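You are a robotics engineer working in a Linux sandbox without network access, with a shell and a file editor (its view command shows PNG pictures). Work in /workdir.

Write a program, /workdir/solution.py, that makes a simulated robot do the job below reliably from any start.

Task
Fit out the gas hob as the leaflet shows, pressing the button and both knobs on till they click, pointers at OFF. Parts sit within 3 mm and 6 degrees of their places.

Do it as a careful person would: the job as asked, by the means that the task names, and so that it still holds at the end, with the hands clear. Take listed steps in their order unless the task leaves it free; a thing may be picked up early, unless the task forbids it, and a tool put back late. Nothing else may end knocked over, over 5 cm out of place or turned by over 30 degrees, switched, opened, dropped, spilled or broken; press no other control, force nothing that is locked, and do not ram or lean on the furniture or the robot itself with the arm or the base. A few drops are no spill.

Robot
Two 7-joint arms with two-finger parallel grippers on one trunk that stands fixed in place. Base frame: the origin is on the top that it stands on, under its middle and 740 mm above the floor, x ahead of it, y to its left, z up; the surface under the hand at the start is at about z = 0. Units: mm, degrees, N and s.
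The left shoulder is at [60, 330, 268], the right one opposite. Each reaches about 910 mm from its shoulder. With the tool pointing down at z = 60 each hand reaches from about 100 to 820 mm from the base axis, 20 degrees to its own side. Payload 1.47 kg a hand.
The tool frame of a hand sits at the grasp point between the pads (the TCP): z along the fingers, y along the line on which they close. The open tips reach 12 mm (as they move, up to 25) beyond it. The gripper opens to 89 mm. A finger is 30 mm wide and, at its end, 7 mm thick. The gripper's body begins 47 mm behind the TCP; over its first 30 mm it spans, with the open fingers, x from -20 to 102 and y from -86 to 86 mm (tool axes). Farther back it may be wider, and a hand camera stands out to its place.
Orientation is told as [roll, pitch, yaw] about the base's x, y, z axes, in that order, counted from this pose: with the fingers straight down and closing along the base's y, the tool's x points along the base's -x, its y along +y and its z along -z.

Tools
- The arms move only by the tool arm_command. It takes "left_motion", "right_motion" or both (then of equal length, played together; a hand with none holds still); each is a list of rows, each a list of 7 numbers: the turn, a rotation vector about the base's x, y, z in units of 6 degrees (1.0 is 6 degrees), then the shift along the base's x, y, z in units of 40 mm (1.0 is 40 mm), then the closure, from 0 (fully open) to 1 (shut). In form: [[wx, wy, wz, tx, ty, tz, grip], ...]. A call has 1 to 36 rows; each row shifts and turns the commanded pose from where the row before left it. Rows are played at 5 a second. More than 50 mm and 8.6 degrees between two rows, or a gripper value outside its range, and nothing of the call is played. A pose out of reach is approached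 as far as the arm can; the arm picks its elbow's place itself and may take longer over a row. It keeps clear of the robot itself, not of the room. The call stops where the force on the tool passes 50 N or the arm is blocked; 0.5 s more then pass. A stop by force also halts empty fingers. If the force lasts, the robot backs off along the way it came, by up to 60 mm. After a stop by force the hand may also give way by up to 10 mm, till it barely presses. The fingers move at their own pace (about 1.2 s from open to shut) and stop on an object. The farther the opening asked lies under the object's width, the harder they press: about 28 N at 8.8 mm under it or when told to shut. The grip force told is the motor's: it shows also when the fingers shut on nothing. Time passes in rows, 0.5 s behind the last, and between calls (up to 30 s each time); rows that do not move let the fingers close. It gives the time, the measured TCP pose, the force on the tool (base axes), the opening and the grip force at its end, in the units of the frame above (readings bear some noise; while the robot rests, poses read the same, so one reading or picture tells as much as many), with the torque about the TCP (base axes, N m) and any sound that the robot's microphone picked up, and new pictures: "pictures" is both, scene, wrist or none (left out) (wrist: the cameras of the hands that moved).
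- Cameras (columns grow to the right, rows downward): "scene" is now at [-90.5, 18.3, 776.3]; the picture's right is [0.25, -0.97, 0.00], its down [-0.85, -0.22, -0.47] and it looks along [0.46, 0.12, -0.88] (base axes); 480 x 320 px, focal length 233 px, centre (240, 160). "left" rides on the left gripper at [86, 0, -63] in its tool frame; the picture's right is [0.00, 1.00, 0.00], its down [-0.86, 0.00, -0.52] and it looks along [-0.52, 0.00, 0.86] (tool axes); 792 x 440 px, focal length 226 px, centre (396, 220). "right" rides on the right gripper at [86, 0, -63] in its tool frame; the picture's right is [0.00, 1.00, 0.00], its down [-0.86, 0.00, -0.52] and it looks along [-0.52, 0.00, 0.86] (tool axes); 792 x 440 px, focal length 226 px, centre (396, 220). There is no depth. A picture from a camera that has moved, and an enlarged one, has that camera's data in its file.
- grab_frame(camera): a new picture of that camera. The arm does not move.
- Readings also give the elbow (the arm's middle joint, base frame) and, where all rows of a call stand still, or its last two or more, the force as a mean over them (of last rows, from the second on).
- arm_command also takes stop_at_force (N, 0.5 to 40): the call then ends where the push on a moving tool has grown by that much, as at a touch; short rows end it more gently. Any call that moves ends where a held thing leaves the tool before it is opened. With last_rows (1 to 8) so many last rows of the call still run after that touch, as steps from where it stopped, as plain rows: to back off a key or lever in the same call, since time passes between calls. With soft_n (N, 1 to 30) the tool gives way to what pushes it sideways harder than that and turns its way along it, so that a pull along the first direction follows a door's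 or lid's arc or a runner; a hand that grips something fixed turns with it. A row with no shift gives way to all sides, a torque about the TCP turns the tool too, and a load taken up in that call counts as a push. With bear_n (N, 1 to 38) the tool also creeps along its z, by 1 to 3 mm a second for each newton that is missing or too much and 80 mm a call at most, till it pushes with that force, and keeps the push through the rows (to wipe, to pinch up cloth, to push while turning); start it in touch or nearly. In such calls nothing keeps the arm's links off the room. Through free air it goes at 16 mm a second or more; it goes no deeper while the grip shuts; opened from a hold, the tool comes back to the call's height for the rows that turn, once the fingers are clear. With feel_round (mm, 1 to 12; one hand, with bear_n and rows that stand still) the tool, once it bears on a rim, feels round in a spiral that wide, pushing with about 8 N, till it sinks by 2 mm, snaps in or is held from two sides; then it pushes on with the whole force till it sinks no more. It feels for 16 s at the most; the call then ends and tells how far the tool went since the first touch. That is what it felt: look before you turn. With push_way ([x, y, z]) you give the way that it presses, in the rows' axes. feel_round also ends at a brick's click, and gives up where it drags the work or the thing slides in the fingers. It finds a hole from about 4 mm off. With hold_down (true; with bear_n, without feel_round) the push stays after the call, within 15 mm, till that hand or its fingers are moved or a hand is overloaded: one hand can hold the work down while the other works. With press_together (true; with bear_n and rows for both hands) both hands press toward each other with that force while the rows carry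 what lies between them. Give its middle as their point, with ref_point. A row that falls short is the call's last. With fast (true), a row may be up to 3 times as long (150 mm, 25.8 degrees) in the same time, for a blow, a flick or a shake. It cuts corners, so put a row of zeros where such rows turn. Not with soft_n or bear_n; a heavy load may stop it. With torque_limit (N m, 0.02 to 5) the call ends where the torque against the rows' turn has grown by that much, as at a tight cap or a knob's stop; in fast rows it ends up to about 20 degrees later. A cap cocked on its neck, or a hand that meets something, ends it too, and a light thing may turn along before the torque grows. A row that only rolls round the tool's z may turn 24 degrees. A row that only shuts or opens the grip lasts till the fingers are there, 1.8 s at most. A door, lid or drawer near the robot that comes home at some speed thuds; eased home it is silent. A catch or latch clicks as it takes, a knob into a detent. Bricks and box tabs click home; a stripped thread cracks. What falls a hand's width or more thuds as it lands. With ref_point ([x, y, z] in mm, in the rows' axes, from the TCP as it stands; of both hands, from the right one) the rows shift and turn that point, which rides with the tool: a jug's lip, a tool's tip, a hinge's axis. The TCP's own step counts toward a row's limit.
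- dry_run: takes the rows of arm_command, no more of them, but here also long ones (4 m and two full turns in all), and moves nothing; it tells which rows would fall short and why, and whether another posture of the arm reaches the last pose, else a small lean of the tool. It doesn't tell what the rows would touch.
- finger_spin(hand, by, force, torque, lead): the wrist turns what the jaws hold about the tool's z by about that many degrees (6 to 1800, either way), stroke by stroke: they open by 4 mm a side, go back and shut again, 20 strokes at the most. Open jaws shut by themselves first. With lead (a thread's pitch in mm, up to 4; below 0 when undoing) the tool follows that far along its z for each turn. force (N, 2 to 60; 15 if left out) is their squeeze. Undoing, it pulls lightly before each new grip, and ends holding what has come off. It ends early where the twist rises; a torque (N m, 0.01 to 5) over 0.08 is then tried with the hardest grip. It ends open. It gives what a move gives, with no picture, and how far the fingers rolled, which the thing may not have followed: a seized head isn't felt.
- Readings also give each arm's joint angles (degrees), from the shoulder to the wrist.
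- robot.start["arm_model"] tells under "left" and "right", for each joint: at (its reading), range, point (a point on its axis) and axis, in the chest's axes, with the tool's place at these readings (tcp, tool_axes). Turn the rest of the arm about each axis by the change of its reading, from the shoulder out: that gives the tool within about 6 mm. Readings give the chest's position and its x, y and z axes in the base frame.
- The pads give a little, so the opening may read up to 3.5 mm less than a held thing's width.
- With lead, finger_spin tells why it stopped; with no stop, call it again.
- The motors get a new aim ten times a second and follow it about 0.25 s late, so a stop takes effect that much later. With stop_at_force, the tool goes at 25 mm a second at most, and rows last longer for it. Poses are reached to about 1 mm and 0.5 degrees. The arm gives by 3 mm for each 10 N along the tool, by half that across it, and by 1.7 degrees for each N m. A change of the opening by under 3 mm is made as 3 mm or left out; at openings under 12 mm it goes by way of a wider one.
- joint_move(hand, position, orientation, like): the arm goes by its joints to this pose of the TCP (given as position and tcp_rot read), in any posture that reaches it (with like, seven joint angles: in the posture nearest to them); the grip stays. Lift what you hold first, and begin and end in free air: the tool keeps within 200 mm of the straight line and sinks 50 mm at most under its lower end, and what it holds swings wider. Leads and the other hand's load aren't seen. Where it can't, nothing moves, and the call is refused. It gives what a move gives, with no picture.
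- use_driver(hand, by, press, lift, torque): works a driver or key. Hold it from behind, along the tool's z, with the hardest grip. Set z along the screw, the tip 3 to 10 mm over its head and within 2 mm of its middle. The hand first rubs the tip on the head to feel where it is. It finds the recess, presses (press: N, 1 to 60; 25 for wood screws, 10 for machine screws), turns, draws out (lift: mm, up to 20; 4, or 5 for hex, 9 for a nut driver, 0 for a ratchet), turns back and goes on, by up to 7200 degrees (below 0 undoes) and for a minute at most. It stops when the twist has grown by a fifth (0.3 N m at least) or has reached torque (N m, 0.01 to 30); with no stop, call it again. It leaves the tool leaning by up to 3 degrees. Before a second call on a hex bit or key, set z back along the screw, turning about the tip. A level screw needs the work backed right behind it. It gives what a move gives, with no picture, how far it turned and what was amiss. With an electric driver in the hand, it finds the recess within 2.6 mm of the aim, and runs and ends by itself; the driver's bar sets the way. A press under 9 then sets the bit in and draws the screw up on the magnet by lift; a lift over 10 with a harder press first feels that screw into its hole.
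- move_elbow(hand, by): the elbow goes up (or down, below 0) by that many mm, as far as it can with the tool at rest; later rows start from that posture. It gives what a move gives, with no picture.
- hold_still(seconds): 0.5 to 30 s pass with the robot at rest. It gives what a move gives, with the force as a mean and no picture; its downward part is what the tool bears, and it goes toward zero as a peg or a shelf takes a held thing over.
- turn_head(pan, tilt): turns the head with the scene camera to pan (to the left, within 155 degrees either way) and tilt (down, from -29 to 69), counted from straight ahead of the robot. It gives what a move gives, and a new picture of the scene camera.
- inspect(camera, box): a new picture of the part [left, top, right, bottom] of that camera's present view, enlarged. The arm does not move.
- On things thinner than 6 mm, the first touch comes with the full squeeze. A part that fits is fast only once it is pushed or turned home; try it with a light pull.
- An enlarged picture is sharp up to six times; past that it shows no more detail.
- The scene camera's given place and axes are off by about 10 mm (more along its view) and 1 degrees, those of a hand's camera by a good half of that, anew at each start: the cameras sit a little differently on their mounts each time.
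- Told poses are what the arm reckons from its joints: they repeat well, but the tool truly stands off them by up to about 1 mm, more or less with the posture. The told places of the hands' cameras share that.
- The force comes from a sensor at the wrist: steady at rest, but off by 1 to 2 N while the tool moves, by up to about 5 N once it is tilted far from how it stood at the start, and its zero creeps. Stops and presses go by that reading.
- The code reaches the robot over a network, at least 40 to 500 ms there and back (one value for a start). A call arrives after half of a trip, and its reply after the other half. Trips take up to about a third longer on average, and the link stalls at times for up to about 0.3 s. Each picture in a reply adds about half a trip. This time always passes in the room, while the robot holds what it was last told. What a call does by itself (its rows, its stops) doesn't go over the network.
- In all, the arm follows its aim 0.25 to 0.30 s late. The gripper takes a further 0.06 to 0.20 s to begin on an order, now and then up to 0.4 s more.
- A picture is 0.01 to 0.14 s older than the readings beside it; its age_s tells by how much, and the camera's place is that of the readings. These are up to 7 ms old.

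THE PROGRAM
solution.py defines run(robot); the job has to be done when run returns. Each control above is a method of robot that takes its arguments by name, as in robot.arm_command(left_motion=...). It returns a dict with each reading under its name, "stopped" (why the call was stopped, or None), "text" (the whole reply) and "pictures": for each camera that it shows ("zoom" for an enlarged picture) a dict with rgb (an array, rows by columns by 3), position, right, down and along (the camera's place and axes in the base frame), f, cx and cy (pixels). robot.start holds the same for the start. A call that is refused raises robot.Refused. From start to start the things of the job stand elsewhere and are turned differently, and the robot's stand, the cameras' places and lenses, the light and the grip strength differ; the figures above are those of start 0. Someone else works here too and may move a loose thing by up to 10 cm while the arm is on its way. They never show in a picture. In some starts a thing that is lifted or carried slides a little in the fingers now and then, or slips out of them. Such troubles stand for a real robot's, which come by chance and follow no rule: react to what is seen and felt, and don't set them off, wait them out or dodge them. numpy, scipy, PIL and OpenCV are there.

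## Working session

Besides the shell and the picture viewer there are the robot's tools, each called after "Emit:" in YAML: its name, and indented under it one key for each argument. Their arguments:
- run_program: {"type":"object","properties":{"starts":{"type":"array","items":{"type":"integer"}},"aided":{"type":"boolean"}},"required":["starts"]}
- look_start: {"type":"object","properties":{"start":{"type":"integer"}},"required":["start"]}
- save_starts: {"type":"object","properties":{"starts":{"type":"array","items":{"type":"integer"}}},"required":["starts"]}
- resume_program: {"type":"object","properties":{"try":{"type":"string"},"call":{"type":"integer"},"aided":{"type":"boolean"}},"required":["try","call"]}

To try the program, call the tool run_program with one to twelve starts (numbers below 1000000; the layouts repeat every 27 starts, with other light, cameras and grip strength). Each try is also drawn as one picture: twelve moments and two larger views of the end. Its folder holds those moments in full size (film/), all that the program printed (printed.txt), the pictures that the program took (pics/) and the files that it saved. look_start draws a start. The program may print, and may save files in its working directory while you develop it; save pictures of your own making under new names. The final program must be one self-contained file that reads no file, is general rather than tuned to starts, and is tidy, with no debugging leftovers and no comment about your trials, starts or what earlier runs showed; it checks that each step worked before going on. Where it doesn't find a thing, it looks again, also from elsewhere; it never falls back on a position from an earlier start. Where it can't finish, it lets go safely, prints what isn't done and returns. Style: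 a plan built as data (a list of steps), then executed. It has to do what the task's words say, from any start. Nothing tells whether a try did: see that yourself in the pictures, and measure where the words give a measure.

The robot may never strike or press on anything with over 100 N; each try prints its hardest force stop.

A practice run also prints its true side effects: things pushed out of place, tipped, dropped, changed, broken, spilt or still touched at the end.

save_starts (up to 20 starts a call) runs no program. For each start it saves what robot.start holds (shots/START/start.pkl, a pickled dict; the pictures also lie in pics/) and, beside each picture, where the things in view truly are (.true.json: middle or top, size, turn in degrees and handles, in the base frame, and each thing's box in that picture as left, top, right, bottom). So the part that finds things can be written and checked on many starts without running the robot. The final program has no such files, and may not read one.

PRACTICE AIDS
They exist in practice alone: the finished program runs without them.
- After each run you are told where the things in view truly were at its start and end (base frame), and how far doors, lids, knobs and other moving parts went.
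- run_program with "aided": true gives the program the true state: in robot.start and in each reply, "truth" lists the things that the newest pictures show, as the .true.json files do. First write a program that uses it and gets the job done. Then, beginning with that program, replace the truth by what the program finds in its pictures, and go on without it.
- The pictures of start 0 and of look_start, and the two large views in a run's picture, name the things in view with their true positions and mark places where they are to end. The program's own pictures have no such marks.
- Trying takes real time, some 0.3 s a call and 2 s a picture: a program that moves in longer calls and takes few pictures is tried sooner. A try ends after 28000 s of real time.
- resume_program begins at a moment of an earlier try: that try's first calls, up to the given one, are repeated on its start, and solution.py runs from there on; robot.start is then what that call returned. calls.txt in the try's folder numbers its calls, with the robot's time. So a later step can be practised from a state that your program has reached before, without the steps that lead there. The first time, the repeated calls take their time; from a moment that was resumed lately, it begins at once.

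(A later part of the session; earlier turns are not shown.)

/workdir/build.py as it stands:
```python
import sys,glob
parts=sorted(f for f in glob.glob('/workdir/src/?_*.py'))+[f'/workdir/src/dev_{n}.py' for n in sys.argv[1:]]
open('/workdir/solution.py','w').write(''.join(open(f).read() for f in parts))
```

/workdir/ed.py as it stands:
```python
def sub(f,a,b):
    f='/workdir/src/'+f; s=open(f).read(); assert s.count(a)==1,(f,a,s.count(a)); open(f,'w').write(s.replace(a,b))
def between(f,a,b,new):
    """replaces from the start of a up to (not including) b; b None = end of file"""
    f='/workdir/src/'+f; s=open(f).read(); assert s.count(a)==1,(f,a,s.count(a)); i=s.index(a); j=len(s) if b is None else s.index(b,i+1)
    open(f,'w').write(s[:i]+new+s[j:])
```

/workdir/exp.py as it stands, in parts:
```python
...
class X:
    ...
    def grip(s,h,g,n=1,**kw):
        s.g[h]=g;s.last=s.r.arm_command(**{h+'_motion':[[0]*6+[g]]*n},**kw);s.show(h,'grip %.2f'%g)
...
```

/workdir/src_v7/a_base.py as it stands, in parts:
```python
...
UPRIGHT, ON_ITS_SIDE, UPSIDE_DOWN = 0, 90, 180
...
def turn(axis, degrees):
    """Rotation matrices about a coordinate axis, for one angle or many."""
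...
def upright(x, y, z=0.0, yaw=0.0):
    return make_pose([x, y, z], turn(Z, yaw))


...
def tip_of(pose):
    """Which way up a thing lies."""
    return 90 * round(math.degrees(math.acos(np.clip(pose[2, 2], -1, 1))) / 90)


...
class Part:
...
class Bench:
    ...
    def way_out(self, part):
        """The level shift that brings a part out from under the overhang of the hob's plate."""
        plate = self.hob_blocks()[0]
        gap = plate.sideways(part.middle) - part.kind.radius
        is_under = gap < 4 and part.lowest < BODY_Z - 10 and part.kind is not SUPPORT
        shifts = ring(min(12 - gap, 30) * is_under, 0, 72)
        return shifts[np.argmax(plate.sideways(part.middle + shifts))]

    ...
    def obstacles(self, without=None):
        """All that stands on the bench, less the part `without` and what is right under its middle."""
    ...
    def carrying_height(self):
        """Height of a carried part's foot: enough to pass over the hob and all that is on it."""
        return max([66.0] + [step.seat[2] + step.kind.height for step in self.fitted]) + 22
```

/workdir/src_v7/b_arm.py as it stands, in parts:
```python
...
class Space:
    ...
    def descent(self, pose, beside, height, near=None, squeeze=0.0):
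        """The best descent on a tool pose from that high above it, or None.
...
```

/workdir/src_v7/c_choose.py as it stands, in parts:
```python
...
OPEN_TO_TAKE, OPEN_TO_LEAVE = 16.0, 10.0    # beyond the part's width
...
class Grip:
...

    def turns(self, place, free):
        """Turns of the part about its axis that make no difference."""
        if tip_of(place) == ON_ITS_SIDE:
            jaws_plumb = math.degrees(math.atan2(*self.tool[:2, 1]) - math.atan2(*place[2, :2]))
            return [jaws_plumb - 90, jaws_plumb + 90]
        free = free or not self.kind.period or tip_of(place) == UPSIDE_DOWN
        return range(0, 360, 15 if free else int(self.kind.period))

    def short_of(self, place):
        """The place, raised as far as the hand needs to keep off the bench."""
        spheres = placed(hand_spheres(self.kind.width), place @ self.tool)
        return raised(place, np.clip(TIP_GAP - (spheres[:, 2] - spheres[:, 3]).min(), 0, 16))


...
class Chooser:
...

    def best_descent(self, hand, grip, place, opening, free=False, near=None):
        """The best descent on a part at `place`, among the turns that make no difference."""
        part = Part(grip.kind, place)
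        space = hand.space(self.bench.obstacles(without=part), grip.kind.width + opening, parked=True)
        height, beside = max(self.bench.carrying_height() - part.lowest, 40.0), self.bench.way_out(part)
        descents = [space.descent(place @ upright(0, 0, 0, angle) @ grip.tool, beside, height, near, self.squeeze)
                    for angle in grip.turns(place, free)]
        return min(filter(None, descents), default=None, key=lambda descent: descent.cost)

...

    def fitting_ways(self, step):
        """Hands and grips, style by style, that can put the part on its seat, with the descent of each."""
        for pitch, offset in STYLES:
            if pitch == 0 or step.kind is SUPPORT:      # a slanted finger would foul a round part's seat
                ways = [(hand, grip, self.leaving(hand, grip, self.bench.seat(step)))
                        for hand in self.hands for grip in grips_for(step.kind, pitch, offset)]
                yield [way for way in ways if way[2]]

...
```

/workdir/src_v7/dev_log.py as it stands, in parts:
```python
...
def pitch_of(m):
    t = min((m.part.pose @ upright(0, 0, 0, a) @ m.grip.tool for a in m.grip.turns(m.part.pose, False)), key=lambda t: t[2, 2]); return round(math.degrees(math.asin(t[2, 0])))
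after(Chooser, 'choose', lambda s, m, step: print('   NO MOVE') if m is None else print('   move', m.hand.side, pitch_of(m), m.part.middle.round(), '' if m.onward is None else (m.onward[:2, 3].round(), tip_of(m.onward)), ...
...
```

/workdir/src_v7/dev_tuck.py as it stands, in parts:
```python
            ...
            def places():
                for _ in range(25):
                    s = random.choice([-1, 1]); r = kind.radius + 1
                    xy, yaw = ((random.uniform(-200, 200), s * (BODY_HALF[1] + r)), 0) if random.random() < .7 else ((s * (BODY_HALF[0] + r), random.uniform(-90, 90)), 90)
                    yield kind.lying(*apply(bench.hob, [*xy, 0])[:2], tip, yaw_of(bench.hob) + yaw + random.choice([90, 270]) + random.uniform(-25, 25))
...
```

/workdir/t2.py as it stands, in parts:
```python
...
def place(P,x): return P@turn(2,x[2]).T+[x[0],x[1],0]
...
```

```bash
cd /workdir && python3 - <<'EOF'
from ed import *
between('c_choose.py', '    def turns(self, place, free):', '    def short_of(', '''    def turned(self, place, free):
        """The place, with those turns of the part about its axis that make no difference."""
        if tip_of(place) == ON_ITS_SIDE:
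            jaws_plumb = math.degrees(math.atan2(*self.tool[:2, 1]) - math.atan2(*place[2, :2]))
            angles = [jaws_plumb - 90, jaws_plumb + 90]
        else:
            free = free or not self.kind.period or tip_of(place) == UPSIDE_DOWN
            angles = range(0, 360, 15 if free else int(self.kind.period))
        return [place @ upright(0, 0, 0, angle) for angle in angles]

''')
between('c_choose.py', '    def best_descent(', '    def fitting_ways(', '''    def best_descent(self, hand, grip, places, opening, near):
        """The best descent on a part at one of these places, which differ only by a turn."""
        part = Part(grip.kind, places[0])
        space = hand.space(self.bench.obstacles(without=part), grip.kind.width + opening, parked=True)
        height, beside = max(self.bench.carrying_height() - part.lowest, 40.0), self.bench.way_out(part)
        descents = [space.descent(place @ grip.tool, beside, height, near, self.squeeze) for place in places]
        return min(filter(None, descents), default=None, key=lambda descent: descent.cost)

    def taking(self, hand, grip, place, free=False, near=None):
        return self.best_descent(hand, grip, grip.turned(place, free), OPEN_TO_TAKE, near)

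    def leaving(self, hand, grip, place, free=False, near=None):
        return self.best_descent(hand, grip, list(map(grip.short_of, grip.turned(place, free))), OPEN_TO_LEAVE, near)

''')
sub('dev_log.py', 'm.part.pose @ upright(0, 0, 0, a) @ m.grip.tool for a in m.grip.turns(m.part.pose, False)', 'p @ m.grip.tool for p in m.grip.turned(m.part.pose, False)')
EOF
sed -n '/^class Bench/,$p' src/a_base.py; grep -n -B1 "^def hand_spheres" src/b_arm.py; python3 build.py; python3 -m timeit -s "from solution import hand_spheres" "hand_spheres(30)"
```

```text
class Bench:
    top: np.ndarray = None          # pose of the bench top's middle; its y points away from the wall
    top_half: np.ndarray = None
    hob: np.ndarray = None
    leaflet: np.ndarray = None      # its y points out of the printed face
    loose: list = field(default_factory=list)
    fitted: list = field(default_factory=list)      # the steps whose parts are on their seats
    last_seen: dict = field(default_factory=dict)   # for a kind, where such a part went missing
    fallen: set = field(default_factory=set)        # the kinds of which a missing part may lie any way up

    def inland(self, points):
        """How far the points are inside the edge of the bench top."""
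        return (self.top_half - np.abs(apply(inverse(self.top), points)[..., :2])).min(-1)

    def holds(self, points):
        return self.inland(points) > 0

    def floors(self, point, reach):
        """The heights on which a thing can rest near a point: the bench, the plate, a burner."""
        burners = [(self.hob @ upright(*cup), CUP_Z) for cup in (LARGE_CUP, SMALL_CUP)]
        burners += [(part.pose, part.block.top) for part in self.seated() if part.kind is not SUPPORT]
        tops = sorted(top for pose, top in burners if norm(pose[:2, 3] - point[:2]) < 25 + reach)
        beside = self.hob_blocks()[0].sideways(point)
        return [0.0] * int(beside > -reach) + [PLATE_Z] * int(beside < reach) + tops[-1:]

    def seat(self, step):
        return self.hob @ upright(*step.seat)

    def seated(self):
        return [Part(step.kind, self.seat(step)) for step in self.fitted]

    def covering(self, step):
        """The seated parts that come over a step's seat, the uppermost first."""
        return [Part(later.kind, self.seat(later)) for later in PLAN[:PLAN.index(step):-1]
                if later in self.fitted and later.seat[:2] == step.seat[:2]]

    def astray_on_hob(self):
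        """The loose parts that lie on the hob, lean on it or are tucked under its plate."""
        return [part for part in self.loose if self.hob_blocks()[0].sideways(part.middle) < part.kind.radius
                and (part.kind is not SUPPORT or part.block.top > PLATE_Z + 10)]

    def way_out(self, part):
        """The level shift that brings a part out from under the overhang of the hob's plate."""
        plate = self.hob_blocks()[0]
        gap = plate.sideways(part.middle) - part.kind.radius
        is_under = gap < 4 and part.lowest < BODY_Z - 10 and part.kind is not SUPPORT
        shifts = ring(min(12 - gap, 30) * is_under, 0, 72)
        return shifts[np.argmax(plate.sideways(part.middle + shifts))]

    def less(self, *parts):
        """The bench as it will be once those parts are taken up."""
        def stays(other):
            return not any(part.kind is other.kind and norm((part.middle - other.middle)[:2]) < 0.1 for part in parts)

        return replace(self, loose=list(filter(stays, self.loose)),
                       fitted=[step for step, part in zip(self.fitted, self.seated()) if stays(part)])

    def forget(self, part):
        rest, self.last_seen[part.kind] = self.less(part), upright(*part.middle[:2])
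        self.loose, self.fitted = rest.loose, rest.fitted

    def doubt(self, part):
        """The part may have fallen, rolled or tipped over from there."""
        self.forget(part)
        self.fallen.add(part.kind)

    def undo(self, step):
        self.doubt(Part(step.kind, self.seat(step)))

    def still_loose(self, kind):
        """How many parts of a kind have yet to be fitted."""
        return sum(step.kind is kind and step not in self.fitted for step in PLAN)

    def hob_blocks(self):
        return [Block(self.hob, PLATE_HALF, 0, PLATE_Z, BODY_Z), Block(self.hob, BODY_HALF, 0, BODY_Z)]

    def screens(self):
        """The hob and the leaflet, which hide parts of the bench."""
        return self.hob_blocks() + [Block(self.leaflet, LEAFLET_HALF, 0, LEAFLET_HEIGHT, lean=LEAFLET_LEAN)]

    def obstacles(self, without=None):
        """All that stands on the bench, less the part `without` and what is right under its middle."""
        length, depth = self.top_half
        walls = [Block(self.top @ upright(0, 0, 0, yaw) @ upright(distance + 4000, 0), (4000, 4000), 0, 4000)
                 for yaw, distance in ((-90, depth), (0, length + END_ROOM), (180, length + END_ROOM))]
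        if self.hob is None or self.leaflet is None:
            return walls + [Block(self.top, (4000, 4000), 0, LEAFLET_HEIGHT)]
        posts = [(LARGE_CUP, 32, CUP_Z), (SMALL_CUP, 25, CUP_Z), (BUTTON_STEM, 4, 54)]
        posts += [(xy, 3, 57) for xy in SPINDLES] + [(xy, 3.5, 66) for xy in ELECTRODES]
        posts += [(xy, 9, 47) for xy in SOCKETS]
        blocks = [Block(self.hob @ upright(*xy), (0, 0), radius, top) for xy, radius, top in posts]
        blocks += [part.block for part in self.loose + self.seated()]
        if without is not None:
            own = without.block
            blocks = [block for block in blocks if apart(block.pose, own.pose) > 6 or block.top > own.top + 5]
        return walls + self.screens() + blocks

    def carrying_height(self):
        """Height of a carried part's foot: enough to pass over the hob and all that is on it."""
        return max([66.0] + [step.seat[2] + step.kind.height for step in self.fitted]) + 22


26-
27:def hand_spheres(opening):
2000 loops, best of 5: 120 usec per loop
```

```bash
cd /workdir && python3 - <<'EOF'
from ed import *
between('c_choose.py', '    def best_descent(', '    def fitting_ways(', '''    def best_descent(self, hand, part, tools, opening, near):
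        """The best descent on a part, among these poses of the tool."""
        space = hand.space(self.bench.obstacles(without=part), part.kind.width + opening, parked=True)
        height, beside = max(self.bench.carrying_height() - part.lowest, 40.0), self.bench.way_out(part)
        descents = [space.descent(tool, beside, height, near, self.squeeze) for tool in tools]
        return min(filter(None, descents), default=None, key=lambda descent: descent.cost)

    def taking(self, hand, grip, place, free=False, near=None):
        tools = [turned @ grip.tool for turned in grip.turned(place, free)]
        return self.best_descent(hand, Part(grip.kind, place), tools, OPEN_TO_TAKE, near)

    def leaving(self, hand, grip, place, free=False, near=None):
        tools = [grip.short_of(turned) @ grip.tool for turned in grip.turned(place, free)]
        return self.best_descent(hand, Part(grip.kind, place), tools, OPEN_TO_LEAVE, near)

''')
EOF
python3 build.py log wedge
```

```text
(no output)
```

Emit:
run_program:
  starts: [21,3,9]
  aided: true

```text
start 21: the program ran to its end; ended at 909 s after 474 calls; force stops 0; side effects: none; picture: runs/054_start21/film.png
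truly, at the start (base frame, mm): gas hob middle [431.0, -316.0, 33.0], turned 60.0 degrees; large burner crown middle [103.0, -190.0, 10.0], turned -65.0 degrees; large burner cap middle [351.0, -74.0, 8.0], turned 127.0 degrees; pan support middle [301.0, 163.0, 24.0], turned -40.0 degrees; small burner crown middle [727.0, -504.0, 10.0], turned 58.0 degrees; small burner cap middle [482.0, -636.0, 8.0], turned -178.0 degrees; pan support middle [820.0, -374.0, 24.0], turned -122.0 degrees; hob knob middle [237.0, -171.0, 12.0], turned 114.0 degrees; hob knob middle [660.0, -435.0, 12.0], turned -169.0 degrees; spark button middle [580.0, -543.0, 9.0], turned 53.0 degrees; gas hob leaflet middle [686.0, -22.0, 133.0], turned -45.0 degrees
truly, at the end (base frame, mm): gas hob middle [431.0, -316.0, 33.0], turned 60.0 degrees; large burner crown middle [103.0, -190.0, 10.0], turned -65.0 degrees; large burner cap middle [351.0, -74.0, 8.0], turned 127.0 degrees; pan support middle [301.0, 163.0, 24.0], turned -40.0 degrees; small burner crown middle [727.0, -504.0, 10.0], turned 58.0 degrees; small burner cap middle [482.0, -636.0, 8.0], turned -178.0 degrees; pan support middle [820.0, -374.0, 24.0], turned -122.0 degrees; hob knob middle [460.0, -121.0, 56.0], turned 60.0 degrees; hob knob middle [524.0, -158.0, 56.0], turned 60.0 degrees; spark button middle [587.0, -194.0, 53.0], turned 1.0 degrees; gas hob leaflet middle [686.0, -22.0, 133.0], turned -45.0 degrees

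start 3: the program ran to its end; ended at 689 s after 327 calls; force stops 0; side effects: none; picture: runs/054_start3/film.png
truly, at the start (base frame, mm): gas hob middle [324.0, 105.0, 33.0], turned -86.0 degrees; large burner cap middle [56.0, 133.0, 8.0], turned 143.0 degrees; pan support middle [487.0, 480.0, 24.0], turned -148.0 degrees; small burner crown middle [93.0, -127.0, 10.0], turned -85.0 degrees; small burner cap middle [218.0, -255.0, 8.0], turned -90.0 degrees; pan support middle [482.0, -246.0, 24.0], turned 110.0 degrees; hob knob middle [156.0, 258.0, 12.0], turned -71.0 degrees; hob knob middle [332.0, -268.0, 12.0], turned -31.0 degrees; spark button middle [239.0, -200.0, 9.0], turned -22.0 degrees; gas hob leaflet middle [659.0, 106.0, 133.0], turned -91.0 degrees
truly, at the end (base frame, mm): gas hob middle [324.0, 105.0, 33.0], turned -86.0 degrees; large burner cap middle [56.0, 133.0, 8.0], turned 143.0 degrees; pan support middle [487.0, 480.0, 24.0], turned -148.0 degrees; small burner crown middle [93.0, -127.0, 10.0], turned -85.0 degrees; small burner cap middle [218.0, -255.0, 8.0], turned -90.0 degrees; pan support middle [482.0, -246.0, 24.0], turned 110.0 degrees; hob knob middle [336.0, -78.0, 56.0], turned -86.0 degrees; hob knob middle [409.0, -73.0, 56.0], turned -86.0 degrees; spark button middle [264.0, -83.0, 53.0], turned -43.0 degrees; gas hob leaflet middle [659.0, 106.0, 133.0], turned -91.0 degrees

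start 9: the program ran to its end; ended at 936 s after 464 calls; force stops 0; side effects: none; picture: runs/054_start9/film.png
truly, at the start (base frame, mm): gas hob middle [473.0, 312.0, 33.0], turned -134.0 degrees; large burner crown middle [312.0, 445.0, 10.0], turned 131.0 degrees; large burner cap middle [619.0, 647.0, 8.0], turned -36.0 degrees; pan support middle [789.0, 540.0, 24.0], turned 59.0 degrees; small burner crown middle [185.0, 306.0, 10.0], turned 62.0 degrees; small burner cap middle [95.0, 61.0, 8.0], turned -146.0 degrees; pan support middle [374.0, -90.0, 24.0], turned -168.0 degrees; hob knob middle [712.0, 332.0, 12.0], turned -3.0 degrees; hob knob middle [229.0, 90.0, 12.0], turned -180.0 degrees; spark button middle [312.0, 94.0, 9.0], turned 165.0 degrees; gas hob leaflet middle [728.0, 121.0, 133.0], turned -133.0 degrees
truly, at the end (base frame, mm): gas hob middle [473.0, 312.0, 33.0], turned -134.0 degrees; large burner crown middle [312.0, 445.0, 10.0], turned 131.0 degrees; pan support middle [789.0, 540.0, 24.0], turned 59.0 degrees; small burner crown middle [185.0, 306.0, 10.0], turned 62.0 degrees; small burner cap middle [95.0, 61.0, 8.0], turned -146.0 degrees; pan support middle [374.0, -90.0, 24.0], turned -168.0 degrees; hob knob middle [344.0, 181.0, 56.0], turned -134.0 degrees; hob knob middle [398.0, 130.0, 56.0], turned -134.0 degrees; spark button middle [293.0, 231.0, 53.0], turned -106.0 degrees; gas hob leaflet middle [728.0, 121.0, 133.0], turned -133.0 degrees
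```

```bash
cd /workdir; python3 build.py; for s in 21 3 9; do echo "--- $s"; grep -v "on seat True\|home True\|touch; \|scout\|it sank\|snap\|^hob\|Not done" runs/054_start$s/out.txt | cut -c1-84 | head -40; done
```

```text
--- 21
== rear knob, pointer at OFF call 49 t 84.7 pic 17
   move left 0 [ 235. -171.   12.]  
rear knob, pointer at OFF: the knob is no longer where it was
   move left 0 [ 246. -113.   12.]  
rear knob, pointer at OFF: the knob is no longer where it was
   move left 0 [252. -83.  12.]  
   close [ 632. -431.] pic 38 3 -> [ 631. -431.   18.] t90 1.00 ((631.0, -431.0, 18.
== upset knob [-154. -121.   12.] call 130
   PINCH 40.0
   pinched 40.0 axis to jaws 46
== front knob, pointer at OFF call 145 t 246.2 pic 39
   close [ 461. -508.] pic 44 3 -> [ 461. -508.   18.] t90 0.74 ((461.0, -508.0, 18.
   move right 12 [ 461. -508.   12.] (array([ 607., -456.]), 180)  TILT 180
   PINCH 24.0
   close [ 606. -453.] pic 50 3 -> [ 606. -453.   18.] t90 0.90 ((605.0, -453.0, 18.
   move right 0 [ 606. -453.   18.] (array([ 595., -456.]), 90)  TILT 90
   close [ 607. -455.] pic 56 3 -> [ 607. -455.   18.] t90 0.99 ((607.0, -455.0, 18.
   move right -33 [ 607. -455.   18.] (array([ 607., -456.]), 0)  TILT 90
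   close [ 610. -455.] pic 62 3 -> [ 610. -455.   12.] t0 0.94 ((610.0, -455.0, 12.0
   move right 0 [ 610. -455.   12.]  
   SLID pic 68 [ 0.3 -0.4 -0.7] tilt 0.4 1.00 0.66
   close [ 585. -529.] pic 82 3 -> [ 585. -528.   11.] t90 0.85 ((585.0, -528.0, 11.
== upset spark button [-126. -114.    9.] call 302
   PINCH 26.0
   pinched 26.0 axis to jaws 47
== spark button call 317 t 589.1 pic 83
   close [ 471. -481.] pic 88 3 -> [ 471. -481.   11.] t90 0.91 ((471.0, -481.0, 11.
   move right 24 [ 471. -481.    9.] (array([ 532., -530.]), 180)  TILT 180
   PINCH 25.5
   close [ 533. -529.] pic 94 3 -> [ 532. -529.   11.] t90 0.89 ((532.0, -529.0, 11.
   move right 57 [ 532. -529.   11.] (array([ 532., -530.]), 0)  TILT 90
   371 713.2 arm_command right [549.0, -534.9, 105.3] [-0.1, -32.8, 161.0] w 0.0 sto
spark button: the spark button slipped out of the fingers
   close [ 558. -538.] pic 100 3 -> [ 558. -538.    9.] t180 0.90 ((557.0, -538.0, 9
   move right 57 [ 558. -538.    9.] (array([ 565., -550.]), 90)  TILT 180
   close [ 558. -555.] pic 106 3 -> [ 558. -555.   11.] t90 0.92 ((558.0, -555.0, 11
   move right 57 [ 558. -555.   11.] (array([ 557., -554.]), 0)  TILT 90
   close [ 557. -559.] pic 112 3 -> [ 557. -558.    9.] t0 0.87 ((557.0, -559.0, 9.0
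   move right 0 [ 557. -558.    9.]  
real s 1389 cpu 142
--- 3
== rear knob, pointer at OFF call 53 t 116.5 pic 17
   move left 0 [ 332. -269.   12.]  
   SLID pic 21 [ 0.5 -0.7 -0.3] tilt 0.3 1.00 0.61
SETBACK cannot tip it
== front knob, pointer at OFF call 91 t 186.0 pic 26
   move right -12 [155. 259.  12.] (array([160., 192.]), 0) 
   SLID pic 28 [-0.6  0.   0.1] tilt 0.0 0.45 0.66
   move right 0 [160. 192.  12.]  
   SLID pic 33 [0.4 0.5 0. ] tilt 0.0 0.61 0.69
   SLID pic 42 [ 1.2  0.7 -3.5] tilt 0.5 0.94 0.55
   171 334.3 joint_move right [303.6, -239.4, 142.0] [33.0, 8.7, 8.2] w 0.0 heard: t
SETBACK the spark button slipped out of the fingers
== spark button call 171 t 334.3 pic 43
   close [ 215. -104.] pic 48 3 -> [ 215. -104.    9.] t180 0.92 ((215.0, -104.0, 9.
   move right 57 [ 215. -104.    9.] (array([167., -79.]), 90)  TILT 180
spark button: the fingers did not get hold of the spark button
   close [166. -54.] pic 54 3 -> [166. -54.   9.] t180 0.92 ((167.0, -54.0, 9.0), 18
   move right 57 [166. -54.   9.] (array([166., -44.]), 90)  TILT 180
   REFUSED 234 joint_move {'hand': 'right', 'position': [166.0, -34.0, 121.0], 'orie
   REFUSED 235 joint_move {'hand': 'right', 'position': [166.0, -34.0, 121.0], 'orie
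   close [164. -52.] pic 60 3 -> [164. -52.  11.] t90 0.89 ((164.0, -51.0, 11.0), 90
   move left -33 [164. -52.  11.] (array([166., -53.]), 0)  TILT 90
   close [174. -49.] pic 66 3 -> [174. -49.   9.] t0 0.82 ((174.0, -50.0, 9.0), 0) 0
   move left 0 [174. -49.   9.]  
real s 971 cpu 77
--- 9
== rear knob, pointer at OFF call 55 t 106.8 pic 17
   move left 0 [228.  89.  12.]  
   close [412. 560.] pic 35 3 -> [411. 560.  12.] t180 0.89 0s
   close [424. 556.] pic 41 3 -> [424. 556.  18.] t90 0.89 ((424.0, 556.0, 18.0), 90
== upset knob [ 118. -121.   12.] call 149
   PINCH 40.3
   pinched 40.3 axis to jaws 45
   CARRY edge 99.0 z 198.0 lean 57 len 687.0 of 273.0 legs 2
   REFUSED 161 joint_move {'hand': 'left', 'position': [476.0, 488.0, 167.0], 'orien
   REFUSED 164 joint_move {'hand': 'left', 'position': [279.0, 344.0, 122.0], 'orien
== front knob, pointer at OFF call 171 t 325.8 pic 42
   close [302. 311.] pic 47 3 -> [302. 311.  18.] t90 0.88 ((301.0, 312.0, 18.0), 90
   move left 12 [302. 311.  12.] (array([400., 528.]), 180)  TILT 180
   PINCH 23.9
   REFUSED 200 joint_move {'hand': 'left', 'position': [324.0, 440.0, 133.0], 'orien
   REFUSED 202 joint_move {'hand': 'left', 'position': [324.0, 440.0, 133.0], 'orien
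   close [400. 537.] pic 53 3 -> [400. 538.  18.] t90 0.91 ((399.0, 537.0, 18.0), 90
   move left 48 [400. 538.  18.] (array([400., 528.]), 0)  TILT 90
   close [402. 528.] pic 59 3 -> [402. 529.  12.] t0 0.92 ((402.0, 529.0, 12.0), 0) 
   move left 0 [402. 529.  12.]  
   SLID pic 72 [ 2.1 -0.2 -2.8] tilt 2.0 1.00 0.67
   REFUSED 312 joint_move {'hand': 'right', 'position': [274.0, 71.0, 121.0], 'orien
   close [281.  52.] pic 78 3 -> [281.  52.  11.] t90 0.91 ((281.0, 53.0, 11.0), 90)
== upset spark button [ 77. 114.   9.] call 330
   PINCH 18.5
   pinched 18.5 axis to jaws 32
== spark button call 345 t 683.3 pic 79
   close [501. 179.] pic 84 3 -> [501. 179.  11.] t90 0.94 ((500.0, 179.0, 11.0), 90
   move left 24 [501. 179.   9.] (array([282.,  56.]), 180)  TILT 180
   PINCH 17.9
   close [283.  56.] pic 90 3 -> [283.  56.  11.] t90 0.92 ((283.0, 56.0, 11.0), 90)
   move left 57 [283.  56.  11.] (array([282.,  56.]), 0)  TILT 90
   CARRY edge 374.0 z 221.0 lean 0 len 316.0 of 20.0 legs 3
   close [283.  57.] pic 96 3 -> [284.  57.   9.] t0 0.89 ((283.0, 57.0, 9.0), 0) 0s
   move left 0 [284.  57.   9.]  
real s 1361 cpu 133
```

```bash
cd /workdir && for s in 72 84 92 97; do echo "--- $s"; grep -B5 -A4 "pan support slipped" runs/051_start$s/out.txt | cut -c1-210; done; echo; grep -h "slipped out" runs/03[356]*/out.txt runs/038*/printed.txt runs/046*/printed.txt runs/051*/out.txt | sed 's/.*: //' | sort | uniq -c
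```

```text
--- 72
   home True [0.5 0.9 0.1]
   on seat True large burner cap 1.2 mm 0.0 deg 0.94 1.00 pic 48
== pan support over the small burner call 167 t 275.6 pic 49
   move left 0 [409. 642.  24.]  
   180 294.1 joint_move left [400.7, 559.1, 171.8] [-0.4, 0.4, 156.6] w 0.0 heard: thud stopped (left hand): the held thing left the tool; the commanded pose is now the measured one
pan support over the small burner: the pan support slipped out of the fingers
   scout [441. 543.] pic 55 3 -> [418. 606.  24.] t0 1.00 6s
   close [418. 606.] pic 58 3 -> [418. 606.  24.] t0 0.95 1s
   move left 0 [418. 606.  24.]  
   SLID pic 63 [-1.5 -0.4  0.5] tilt 0.2 0.96 0.67
--- 84
   home True [0.3 0.2 0.2]
   on seat True pan support 0.9 mm 0.2 deg 0.97 0.88 pic 56
== pan support over the large burner call 189 t 273.4 pic 57
   move left 0 [486. 480.  24.]  
   207 300.9 arm_command left [508.8, 444.4, 112.5] [0.1, -0.1, 122.0] w 0.0 stopped in row 5 (left hand): the held thing left the tool; the commanded pose is now the measured one
pan support over the large burner: the pan support slipped out of the fingers
   scout [486. 480.] pic 62 3 -> [492. 477.  24.] t0 1.00 6s
   close [492. 477.] pic 65 3 -> [492. 477.  24.] t0 1.00 1s
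   move left 0 [492. 477.  24.]  
   SLID pic 70 [ 2.3 -0.1  3.6] tilt 3.4 0.90 0.67
--- 92
   on seat True pan support 0.7 mm 0.0 deg 0.96 0.81 pic 76
== pan support over the large burner call 308 t 523.2 pic 77
   move left 33 [887. 430.  24.]  
   SLID pic 80 [ 1.5 -1.3 -0.6] tilt 0.2 1.00 0.89
   322 543.3 joint_move left [762.3, 480.1, 177.2] [-0.4, 26.1, -179.1] w 0.0 stopped (left hand): the held thing left the tool; the commanded pose is now the measured one
pan support over the large burner: the pan support slipped out of the fingers
   scout [819. 482.] pic 83 3 -> [797. 479.  24.] t0 0.98 6s
   close [797. 479.] pic 86 3 -> [797. 479.  24.] t0 1.00 1s
   move left 12 [797. 479.  24.]  
   CARRY edge 253.0 z 226.0 lean 7 len 460.0 of 441.0 legs 1
--- 97
   home True [ 0.8 -0.   0.3]
   on seat True large burner cap 1.0 mm 0.0 deg 0.87 1.00 pic 76
== pan support over the small burner call 281 t 438.8 pic 77
   move left 0 [ 316. -136.   24.]  
   293 454.1 arm_command left [311.6, -95.7, 116.8] [-0.1, 0.0, 97.6] w 0.0 stopped in row 6 (left hand): the held thing left the tool; the commanded pose is now the measured one
pan support over the small burner: the pan support slipped out of the fingers
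   scout [ 317. -137.] pic 82 3 -> [ 323. -137.   24.] t0 1.00 6s
   close [ 323. -137.] pic 85 3 -> [ 323. -136.   24.] t0 1.00 1s
   move left 0 [ 323. -136.   24.]  
   home True [-0.1  0.4 -0.1]

      4 the knob slipped out of the fingers
      4 the large burner cap slipped out of the fingers
      6 the large burner crown slipped out of the fingers
     23 the pan support slipped out of the fingers
      2 the small burner cap slipped out of the fingers
      3 the small burner crown slipped out of the fingers
      1 the spark button slipped out of the fingers
```

```bash
cd /workdir && python3 build.py && python3 lint.py | head -2 && cp solution.py final_v8.py && rm -rf src_v8 && cp -r src src_v8 && grep -n "open(\|pickle\|truth\|print(" solution.py | grep -v into_the_open
```

```text
never loaded: ['_', '__init__', '__post_init__']
2305 lines; longest 120
2270:                    print(setback)
2277:            print(f"{step.label}: {setback}")
2302:        print(trouble)
2305:    print("Not done: " + "; ".join(undone) if undone else "The hob is fitted out.")
```

Emit:
run_program:
  starts: [98,99,100,101,102,103,104,105,106,107,108,109]

```text
start 98: the program ran to its end; ended at 851 s after 513 calls; force stops 0; side effects: none; picture: runs/055_start98/film.png
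truly, at the start (base frame, mm): gas hob middle [413.0, 267.0, 33.0], turned -138.0 degrees; large burner crown middle [594.0, 613.0, 10.0], turned -159.0 degrees; large burner cap middle [712.0, 627.0, 8.0], turned 69.0 degrees; pan support middle [837.0, 307.0, 24.0], turned -78.0 degrees; small burner crown middle [470.0, 112.0, 10.0], turned -54.0 degrees; small burner cap middle [101.0, 183.0, 8.0], turned -18.0 degrees; pan support middle [264.0, -114.0, 24.0], turned 12.0 degrees; hob knob middle [373.0, 471.0, 12.0], turned 97.0 degrees; hob knob middle [184.0, 53.0, 12.0], turned 12.0 degrees; spark button middle [45.0, 126.0, 9.0], turned -161.0 degrees; gas hob leaflet middle [621.0, 21.0, 133.0], turned -130.0 degrees
truly, at the end (base frame, mm): gas hob middle [413.0, 267.0, 33.0], turned -138.0 degrees; large burner crown middle [513.0, 357.0, 57.0], turned 143.0 degrees; large burner cap middle [514.0, 357.0, 68.0], turned 150.0 degrees; pan support middle [513.0, 358.0, 66.0], turned 132.0 degrees; small burner crown middle [382.0, 239.0, 57.0], turned -48.0 degrees; small burner cap middle [382.0, 239.0, 68.0], turned -81.0 degrees; pan support middle [382.0, 239.0, 66.0], turned 42.0 degrees; hob knob middle [276.0, 145.0, 56.0], turned -138.0 degrees; hob knob middle [326.0, 90.0, 56.0], turned -138.0 degrees; spark button middle [227.0, 199.0, 53.0], turned 175.0 degrees; gas hob leaflet middle [621.0, 21.0, 133.0], turned -130.0 degrees
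large cap on its crown: the large burner cap slipped out of the fingers
large cap on its crown: the large burner cap slipped out of the fingers
The hob is fitted out.

start 99: the program ran to its end; ended at 533 s after 342 calls; force stops 0; side effects: none; picture: runs/055_start99/film.png
truly, at the start (base frame, mm): gas hob middle [330.0, 271.0, 33.0], turned -94.0 degrees; large burner crown middle [505.0, 355.0, 10.0], turned 96.0 degrees; large burner cap middle [109.0, 648.0, 8.0], turned 10.0 degrees; pan support middle [409.0, 644.0, 24.0], turned 84.0 degrees; small burner crown middle [117.0, 194.0, 10.0], turned 20.0 degrees; small burner cap middle [205.0, -84.0, 8.0], turned 47.0 degrees; pan support middle [506.0, -97.0, 24.0], turned 11.0 degrees; hob knob middle [175.0, 456.0, 12.0], turned -157.0 degrees; hob knob middle [160.0, 1.0, 12.0], turned -129.0 degrees; spark button middle [368.0, -157.0, 9.0], turned -122.0 degrees; gas hob leaflet middle [678.0, 285.0, 133.0], turned -95.0 degrees
truly, at the end (base frame, mm): gas hob middle [330.0, 271.0, 33.0], turned -94.0 degrees; large burner crown middle [341.0, 406.0, 57.0], turned 115.0 degrees; large burner cap middle [341.0, 405.0, 68.0], turned -53.0 degrees; pan support middle [327.0, 230.0, 66.0], turned -4.0 degrees; small burner crown middle [328.0, 230.0, 57.0], turned -35.0 degrees; small burner cap middle [327.0, 229.0, 68.0], turned 104.0 degrees; pan support middle [341.0, 405.0, 66.0], turned 176.0 degrees; hob knob middle [314.0, 89.0, 56.0], turned -95.0 degrees; hob knob middle [388.0, 83.0, 56.0], turned -96.0 degrees; spark button middle [242.0, 94.0, 53.0], turned -104.0 degrees; gas hob leaflet middle [678.0, 285.0, 133.0], turned -95.0 degrees
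The hob is fitted out.

start 100: the program ran to its end; ended at 544 s after 350 calls; force stops 0; side effects: none; picture: runs/055_start100/film.png
truly, at the start (base frame, mm): gas hob middle [380.0, 338.0, 33.0], turned 132.0 degrees; large burner crown middle [537.0, 700.0, 10.0], turned -102.0 degrees; large burner cap middle [640.0, 449.0, 8.0], turned 126.0 degrees; pan support middle [835.0, 439.0, 24.0], turned -134.0 degrees; small burner crown middle [167.0, 53.0, 10.0], turned 23.0 degrees; small burner cap middle [134.0, 240.0, 8.0], turned 59.0 degrees; pan support middle [289.0, -74.0, 24.0], turned 93.0 degrees; hob knob middle [527.0, 483.0, 12.0], turned 72.0 degrees; hob knob middle [176.0, 170.0, 12.0], turned 14.0 degrees; spark button middle [35.0, 175.0, 9.0], turned 140.0 degrees; gas hob leaflet middle [678.0, 103.0, 133.0], turned -146.0 degrees
truly, at the end (base frame, mm): gas hob middle [380.0, 338.0, 33.0], turned 132.0 degrees; large burner crown middle [471.0, 237.0, 57.0], turned -137.0 degrees; large burner cap middle [470.0, 238.0, 68.0], turned 108.0 degrees; pan support middle [470.0, 238.0, 66.0], turned -48.0 degrees; small burner cap middle [352.0, 369.0, 68.0], turned -154.0 degrees; pan support middle [352.0, 369.0, 66.0], turned 132.0 degrees; hob knob middle [258.0, 474.0, 56.0], turned 132.0 degrees; spark button middle [311.0, 523.0, 53.0], turned -89.0 degrees; gas hob leaflet middle [678.0, 103.0, 133.0], turned -146.0 degrees
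The hob is fitted out.

start 101: the program ran to its end; ended at 442 s after 319 calls; force stops 0; side effects: none; picture: runs/055_start101/film.png
truly, at the start (base frame, mm): gas hob middle [332.0, 266.0, 33.0], turned -99.0 degrees; large burner crown middle [279.0, 730.0, 10.0], turned 89.0 degrees; large burner cap middle [80.0, 557.0, 8.0], turned -132.0 degrees; pan support middle [458.0, 641.0, 24.0], turned 70.0 degrees; small burner crown middle [176.0, -111.0, 10.0], turned -95.0 degrees; small burner cap middle [53.0, 200.0, 8.0], turned 75.0 degrees; pan support middle [418.0, -134.0, 24.0], turned -93.0 degrees; hob knob middle [528.0, 458.0, 12.0], turned -54.0 degrees; hob knob middle [257.0, -13.0, 12.0], turned -11.0 degrees; spark button middle [211.0, -173.0, 9.0], turned 39.0 degrees; gas hob leaflet middle [650.0, 186.0, 133.0], turned -94.0 degrees
truly, at the end (base frame, mm): gas hob middle [333.0, 266.0, 33.0], turned -99.0 degrees; large burner cap middle [355.0, 400.0, 68.0], turned 158.0 degrees; pan support middle [326.0, 224.0, 66.0], turned -100.0 degrees; small burner cap middle [326.0, 224.0, 68.0], turned 140.0 degrees; pan support middle [354.0, 398.0, 66.0], turned -9.0 degrees; hob knob middle [300.0, 85.0, 56.0], turned -98.0 degrees; hob knob middle [373.0, 73.0, 56.0], turned -99.0 degrees; spark button middle [229.0, 97.0, 53.0], turned 55.0 degrees; gas hob leaflet middle [650.0, 186.0, 133.0], turned -94.0 degrees
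The hob is fitted out.

start 102: the program ran to its end; ended at 498 s after 347 calls; force stops 0; side effects: none; picture: runs/055_start102/film.png
truly, at the start (base frame, mm): gas hob middle [431.0, -316.0, 33.0], turned 60.0 degrees; large burner crown middle [103.0, -190.0, 10.0], turned -65.0 degrees; large burner cap middle [351.0, -74.0, 8.0], turned 127.0 degrees; pan support middle [301.0, 163.0, 24.0], turned -40.0 degrees; small burner crown middle [727.0, -504.0, 10.0], turned 58.0 degrees; small burner cap middle [482.0, -636.0, 8.0], turned -178.0 degrees; pan support middle [820.0, -374.0, 24.0], turned -122.0 degrees; hob knob middle [237.0, -171.0, 12.0], turned 114.0 degrees; hob knob middle [660.0, -435.0, 12.0], turned -169.0 degrees; spark button middle [580.0, -543.0, 9.0], turned 53.0 degrees; gas hob leaflet middle [686.0, -22.0, 133.0], turned -45.0 degrees
truly, at the end (base frame, mm): gas hob middle [431.0, -316.0, 33.0], turned 60.0 degrees; large burner crown middle [364.0, -433.0, 57.0], turned -165.0 degrees; large burner cap middle [365.0, -432.0, 68.0], turned 67.0 degrees; pan support middle [453.0, -279.0, 66.0], turned -120.0 degrees; small burner crown middle [453.0, -280.0, 57.0], turned 46.0 degrees; small burner cap middle [452.0, -280.0, 68.0], turned -148.0 degrees; pan support middle [365.0, -433.0, 66.0], turned 150.0 degrees; hob knob middle [524.0, -158.0, 56.0], turned 61.0 degrees; hob knob middle [460.0, -121.0, 56.0], turned 59.0 degrees; spark button middle [587.0, -194.0, 53.0], turned 85.0 degrees; gas hob leaflet middle [686.0, -22.0, 133.0], turned -45.0 degrees
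The hob is fitted out.

start 103: the program ran to its end; ended at 524 s after 358 calls; force stops 0; side effects: none; picture: runs/055_start103/film.png
truly, at the start (base frame, mm): gas hob middle [311.0, 232.0, 33.0], turned -83.0 degrees; large burner crown middle [65.0, 218.0, 10.0], turned -128.0 degrees; large burner cap middle [197.0, 636.0, 8.0], turned -114.0 degrees; pan support middle [384.0, 634.0, 24.0], turned 55.0 degrees; small burner crown middle [139.0, -193.0, 10.0], turned 151.0 degrees; small burner cap middle [323.0, -146.0, 8.0], turned 59.0 degrees; pan support middle [558.0, -102.0, 24.0], turned -170.0 degrees; hob knob middle [462.0, 389.0, 12.0], turned -143.0 degrees; hob knob middle [299.0, -52.0, 12.0], turned 58.0 degrees; spark button middle [209.0, -176.0, 9.0], turned -117.0 degrees; gas hob leaflet middle [632.0, 266.0, 133.0], turned -88.0 degrees
truly, at the end (base frame, mm): gas hob middle [311.0, 232.0, 33.0], turned -83.0 degrees; large burner crown middle [297.0, 365.0, 57.0], turned -23.0 degrees; large burner cap middle [297.0, 366.0, 68.0], turned -167.0 degrees; pan support middle [317.0, 190.0, 66.0], turned -83.0 degrees; small burner crown middle [316.0, 190.0, 57.0], turned -158.0 degrees; small burner cap middle [316.0, 191.0, 68.0], turned 95.0 degrees; pan support middle [295.0, 365.0, 66.0], turned 96.0 degrees; hob knob middle [403.0, 58.0, 56.0], turned -83.0 degrees; hob knob middle [330.0, 50.0, 56.0], turned -82.0 degrees; spark button middle [258.0, 41.0, 53.0], turned -95.0 degrees; gas hob leaflet middle [632.0, 266.0, 133.0], turned -88.0 degrees
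The hob is fitted out.

start 104: the program ran to its end; ended at 520 s after 350 calls; force stops 0; side effects: none; picture: runs/055_start104/film.png
truly, at the start (base frame, mm): gas hob middle [304.0, 191.0, 33.0], turned -94.0 degrees; pan support middle [491.0, 595.0, 24.0], turned 98.0 degrees; small burner crown middle [84.0, 182.0, 10.0], turned -42.0 degrees; small burner cap middle [412.0, -207.0, 8.0], turned -17.0 degrees; pan support middle [576.0, -134.0, 24.0], turned -12.0 degrees; hob knob middle [506.0, 398.0, 12.0], turned 111.0 degrees; hob knob middle [195.0, -90.0, 12.0], turned 15.0 degrees; spark button middle [345.0, -207.0, 9.0], turned -145.0 degrees; gas hob leaflet middle [663.0, 181.0, 133.0], turned -91.0 degrees
truly, at the end (base frame, mm): gas hob middle [304.0, 191.0, 33.0], turned -94.0 degrees; large burner cap middle [313.0, 326.0, 68.0], turned -2.0 degrees; pan support middle [303.0, 149.0, 66.0], turned -4.0 degrees; small burner cap middle [302.0, 150.0, 68.0], turned 9.0 degrees; pan support middle [313.0, 326.0, 66.0], turned 86.0 degrees; hob knob middle [291.0, 9.0, 56.0], turned -94.0 degrees; hob knob middle [365.0, 4.0, 56.0], turned -94.0 degrees; spark button middle [219.0, 13.0, 53.0], turned -147.0 degrees; gas hob leaflet middle [663.0, 181.0, 133.0], turned -91.0 degrees
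The hob is fitted out.

start 105: the program ran to its end; ended at 773 s after 489 calls; force stops 0; side effects: none; picture: runs/055_start105/film.png
truly, at the start (base frame, mm): gas hob middle [467.0, 236.0, 33.0], turned -129.0 degrees; large burner crown middle [711.0, 486.0, 10.0], turned -158.0 degrees; large burner cap middle [555.0, 621.0, 8.0], turned 127.0 degrees; pan support middle [865.0, 394.0, 24.0], turned -114.0 degrees; small burner crown middle [249.0, 370.0, 10.0], turned -34.0 degrees; small burner cap middle [241.0, 274.0, 8.0], turned -124.0 degrees; pan support middle [313.0, -139.0, 24.0], turned 171.0 degrees; hob knob middle [638.0, 641.0, 12.0], turned 110.0 degrees; hob knob middle [130.0, 173.0, 12.0], turned -143.0 degrees; spark button middle [255.0, 32.0, 9.0], turned -116.0 degrees; gas hob leaflet middle [676.0, 44.0, 133.0], turned -136.0 degrees
truly, at the end (base frame, mm): gas hob middle [467.0, 236.0, 33.0], turned -129.0 degrees; large burner crown middle [554.0, 340.0, 57.0], turned 170.0 degrees; large burner cap middle [554.0, 340.0, 68.0], turned 28.0 degrees; pan support middle [552.0, 340.0, 66.0], turned 140.0 degrees; small burner crown middle [440.0, 204.0, 57.0], turned -24.0 degrees; small burner cap middle [440.0, 204.0, 68.0], turned -123.0 degrees; pan support middle [441.0, 204.0, 66.0], turned -129.0 degrees; hob knob middle [349.0, 95.0, 56.0], turned -129.0 degrees; hob knob middle [406.0, 49.0, 56.0], turned -130.0 degrees; spark button middle [294.0, 141.0, 53.0], turned -93.0 degrees; gas hob leaflet middle [676.0, 44.0, 133.0], turned -136.0 degrees
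large cap on its crown: the large burner cap slipped out of the fingers
large cap on its crown: the large burner cap slipped out of the fingers
large cap on its crown: the large burner cap slipped out of the fingers
The hob is fitted out.

start 106: the program ran to its end; ended at 2298 s after 824 calls; force stops 0; side effects: none; picture: runs/055_start106/film.png
truly, at the start (base frame, mm): gas hob middle [366.0, 315.0, 33.0], turned 40.0 degrees; large burner crown middle [625.0, 508.0, 10.0], turned -1.0 degrees; large burner cap middle [672.0, 715.0, 8.0], turned 128.0 degrees; pan support middle [808.0, 388.0, 24.0], turned -135.0 degrees; small burner crown middle [61.0, 104.0, 10.0], turned -152.0 degrees; small burner cap middle [380.0, 86.0, 8.0], turned -125.0 degrees; pan support middle [354.0, -127.0, 24.0], turned 12.0 degrees; hob knob middle [623.0, 292.0, 12.0], turned 167.0 degrees; hob knob middle [321.0, 53.0, 12.0], turned -56.0 degrees; spark button middle [191.0, -70.0, 9.0], turned -39.0 degrees; gas hob leaflet middle [680.0, 19.0, 133.0], turned -137.0 degrees
truly, at the end (base frame, mm): 
small crown on its cup: the small burner crown slipped out of the fingers
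no small burner crown is in sight and in reach
Not done: small crown on its cup; large crown on its cup; small cap on its crown; large cap on its crown; pan support over the small burner; pan support over the large burner; rear knob, pointer at OFF; front knob, pointer at OFF; spark button

start 107: the program ran to its end; ended at 1036 s after 585 calls; force stops 0; side effects: none; picture: runs/055_start107/film.png
truly, at the start (base frame, mm): gas hob middle [386.0, 393.0, 33.0], turned 126.0 degrees; large burner crown middle [747.0, 680.0, 10.0], turned 88.0 degrees; large burner cap middle [556.0, 661.0, 8.0], turned -120.0 degrees; pan support middle [866.0, 364.0, 24.0], turned -74.0 degrees; small burner crown middle [218.0, 142.0, 10.0], turned -108.0 degrees; small burner cap middle [77.0, 96.0, 8.0], turned -25.0 degrees; pan support middle [243.0, -29.0, 24.0], turned -146.0 degrees; hob knob middle [691.0, 484.0, 12.0], turned -74.0 degrees; hob knob middle [233.0, 251.0, 12.0], turned -35.0 degrees; spark button middle [134.0, 239.0, 9.0], turned 72.0 degrees; gas hob leaflet middle [609.0, -27.0, 133.0], turned -140.0 degrees
truly, at the end (base frame, mm): gas hob middle [386.0, 393.0, 33.0], turned 126.0 degrees; large burner crown middle [466.0, 285.0, 57.0], turned 52.0 degrees; large burner cap middle [466.0, 284.0, 68.0], turned -158.0 degrees; pan support middle [466.0, 284.0, 66.0], turned -54.0 degrees; small burner crown middle [362.0, 427.0, 57.0], turned -39.0 degrees; small burner cap middle [362.0, 427.0, 68.0], turned -2.0 degrees; pan support middle [362.0, 427.0, 66.0], turned -54.0 degrees; hob knob middle [220.0, 499.0, 56.0], turned 125.0 degrees; hob knob middle [280.0, 542.0, 56.0], turned 126.0 degrees; spark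 button middle [338.0, 585.0, 53.0], turned -153.0 degrees
spark button: the spark button is no longer where it was
spark button: the spark button slipped out of the fingers
spark button: the spark button slipped out of the fingers
The hob is fitted out.

start 108: the program ran to its end; ended at 440 s after 323 calls; force stops 0; side effects: none; picture: runs/055_start108/film.png
truly, at the start (base frame, mm): gas hob middle [306.0, 206.0, 33.0], turned -89.0 degrees; large burner crown middle [173.0, 491.0, 10.0], turned -77.0 degrees; large burner cap middle [315.0, 646.0, 8.0], turned 74.0 degrees; pan support middle [492.0, 572.0, 24.0], turned 42.0 degrees; small burner crown middle [127.0, -104.0, 10.0], turned 141.0 degrees; small burner cap middle [113.0, -200.0, 8.0], turned -56.0 degrees; pan support middle [399.0, -222.0, 24.0], turned 4.0 degrees; hob knob middle [149.0, 568.0, 12.0], turned -68.0 degrees; hob knob middle [393.0, -72.0, 12.0], turned 6.0 degrees; spark button middle [234.0, -216.0, 9.0], turned 167.0 degrees; gas hob leaflet middle [661.0, 216.0, 133.0], turned -90.0 degrees
truly, at the end (base frame, mm): gas hob middle [306.0, 206.0, 33.0], turned -89.0 degrees; large burner crown middle [304.0, 341.0, 57.0], turned -89.0 degrees; large burner cap middle [304.0, 341.0, 68.0], turned 32.0 degrees; pan support middle [307.0, 164.0, 66.0], turned -89.0 degrees; small burner crown middle [306.0, 164.0, 57.0], turned -163.0 degrees; small burner cap middle [306.0, 164.0, 68.0], turned -26.0 degrees; pan support middle [305.0, 341.0, 66.0], turned -89.0 degrees; hob knob middle [306.0, 23.0, 56.0], turned -89.0 degrees; hob knob middle [380.0, 24.0, 56.0], turned -89.0 degrees; spark button middle [234.0, 22.0, 53.0], turned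 -180.0 degrees; gas hob leaflet middle [661.0, 216.0, 133.0], turned -90.0 degrees
The hob is fitted out.

start 109: the program ran to its end; ended at 598 s after 368 calls; force stops 0; side effects: none; picture: runs/055_start109/film.png
truly, at the start (base frame, mm): gas hob middle [342.0, 125.0, 33.0], turned -77.0 degrees; large burner cap middle [211.0, 608.0, 8.0], turned -59.0 degrees; pan support middle [506.0, 504.0, 24.0], turned -162.0 degrees; small burner crown middle [145.0, -29.0, 10.0], turned -19.0 degrees; small burner cap middle [300.0, -378.0, 8.0], turned -126.0 degrees; pan support middle [583.0, -255.0, 24.0], turned 38.0 degrees; hob knob middle [217.0, 438.0, 12.0], turned 3.0 degrees; hob knob middle [363.0, -173.0, 12.0], turned -106.0 degrees; spark button middle [195.0, -191.0, 9.0], turned -24.0 degrees; gas hob leaflet middle [652.0, 141.0, 133.0], turned -91.0 degrees
truly, at the end (base frame, mm): gas hob middle [342.0, 125.0, 33.0], turned -77.0 degrees; large burner cap middle [312.0, 256.0, 68.0], turned -136.0 degrees; pan support middle [352.0, 84.0, 66.0], turned 103.0 degrees; small burner crown middle [352.0, 85.0, 57.0], turned 43.0 degrees; small burner cap middle [353.0, 84.0, 68.0], turned -83.0 degrees; pan support middle [312.0, 256.0, 66.0], turned 103.0 degrees; hob knob middle [382.0, -53.0, 56.0], turned -76.0 degrees; hob knob middle [454.0, -36.0, 56.0], turned -77.0 degrees; spark button middle [312.0, -70.0, 53.0], turned -10.0 degrees; gas hob leaflet middle [652.0, 141.0, 133.0], turned -91.0 degrees
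The hob is fitted out.
```

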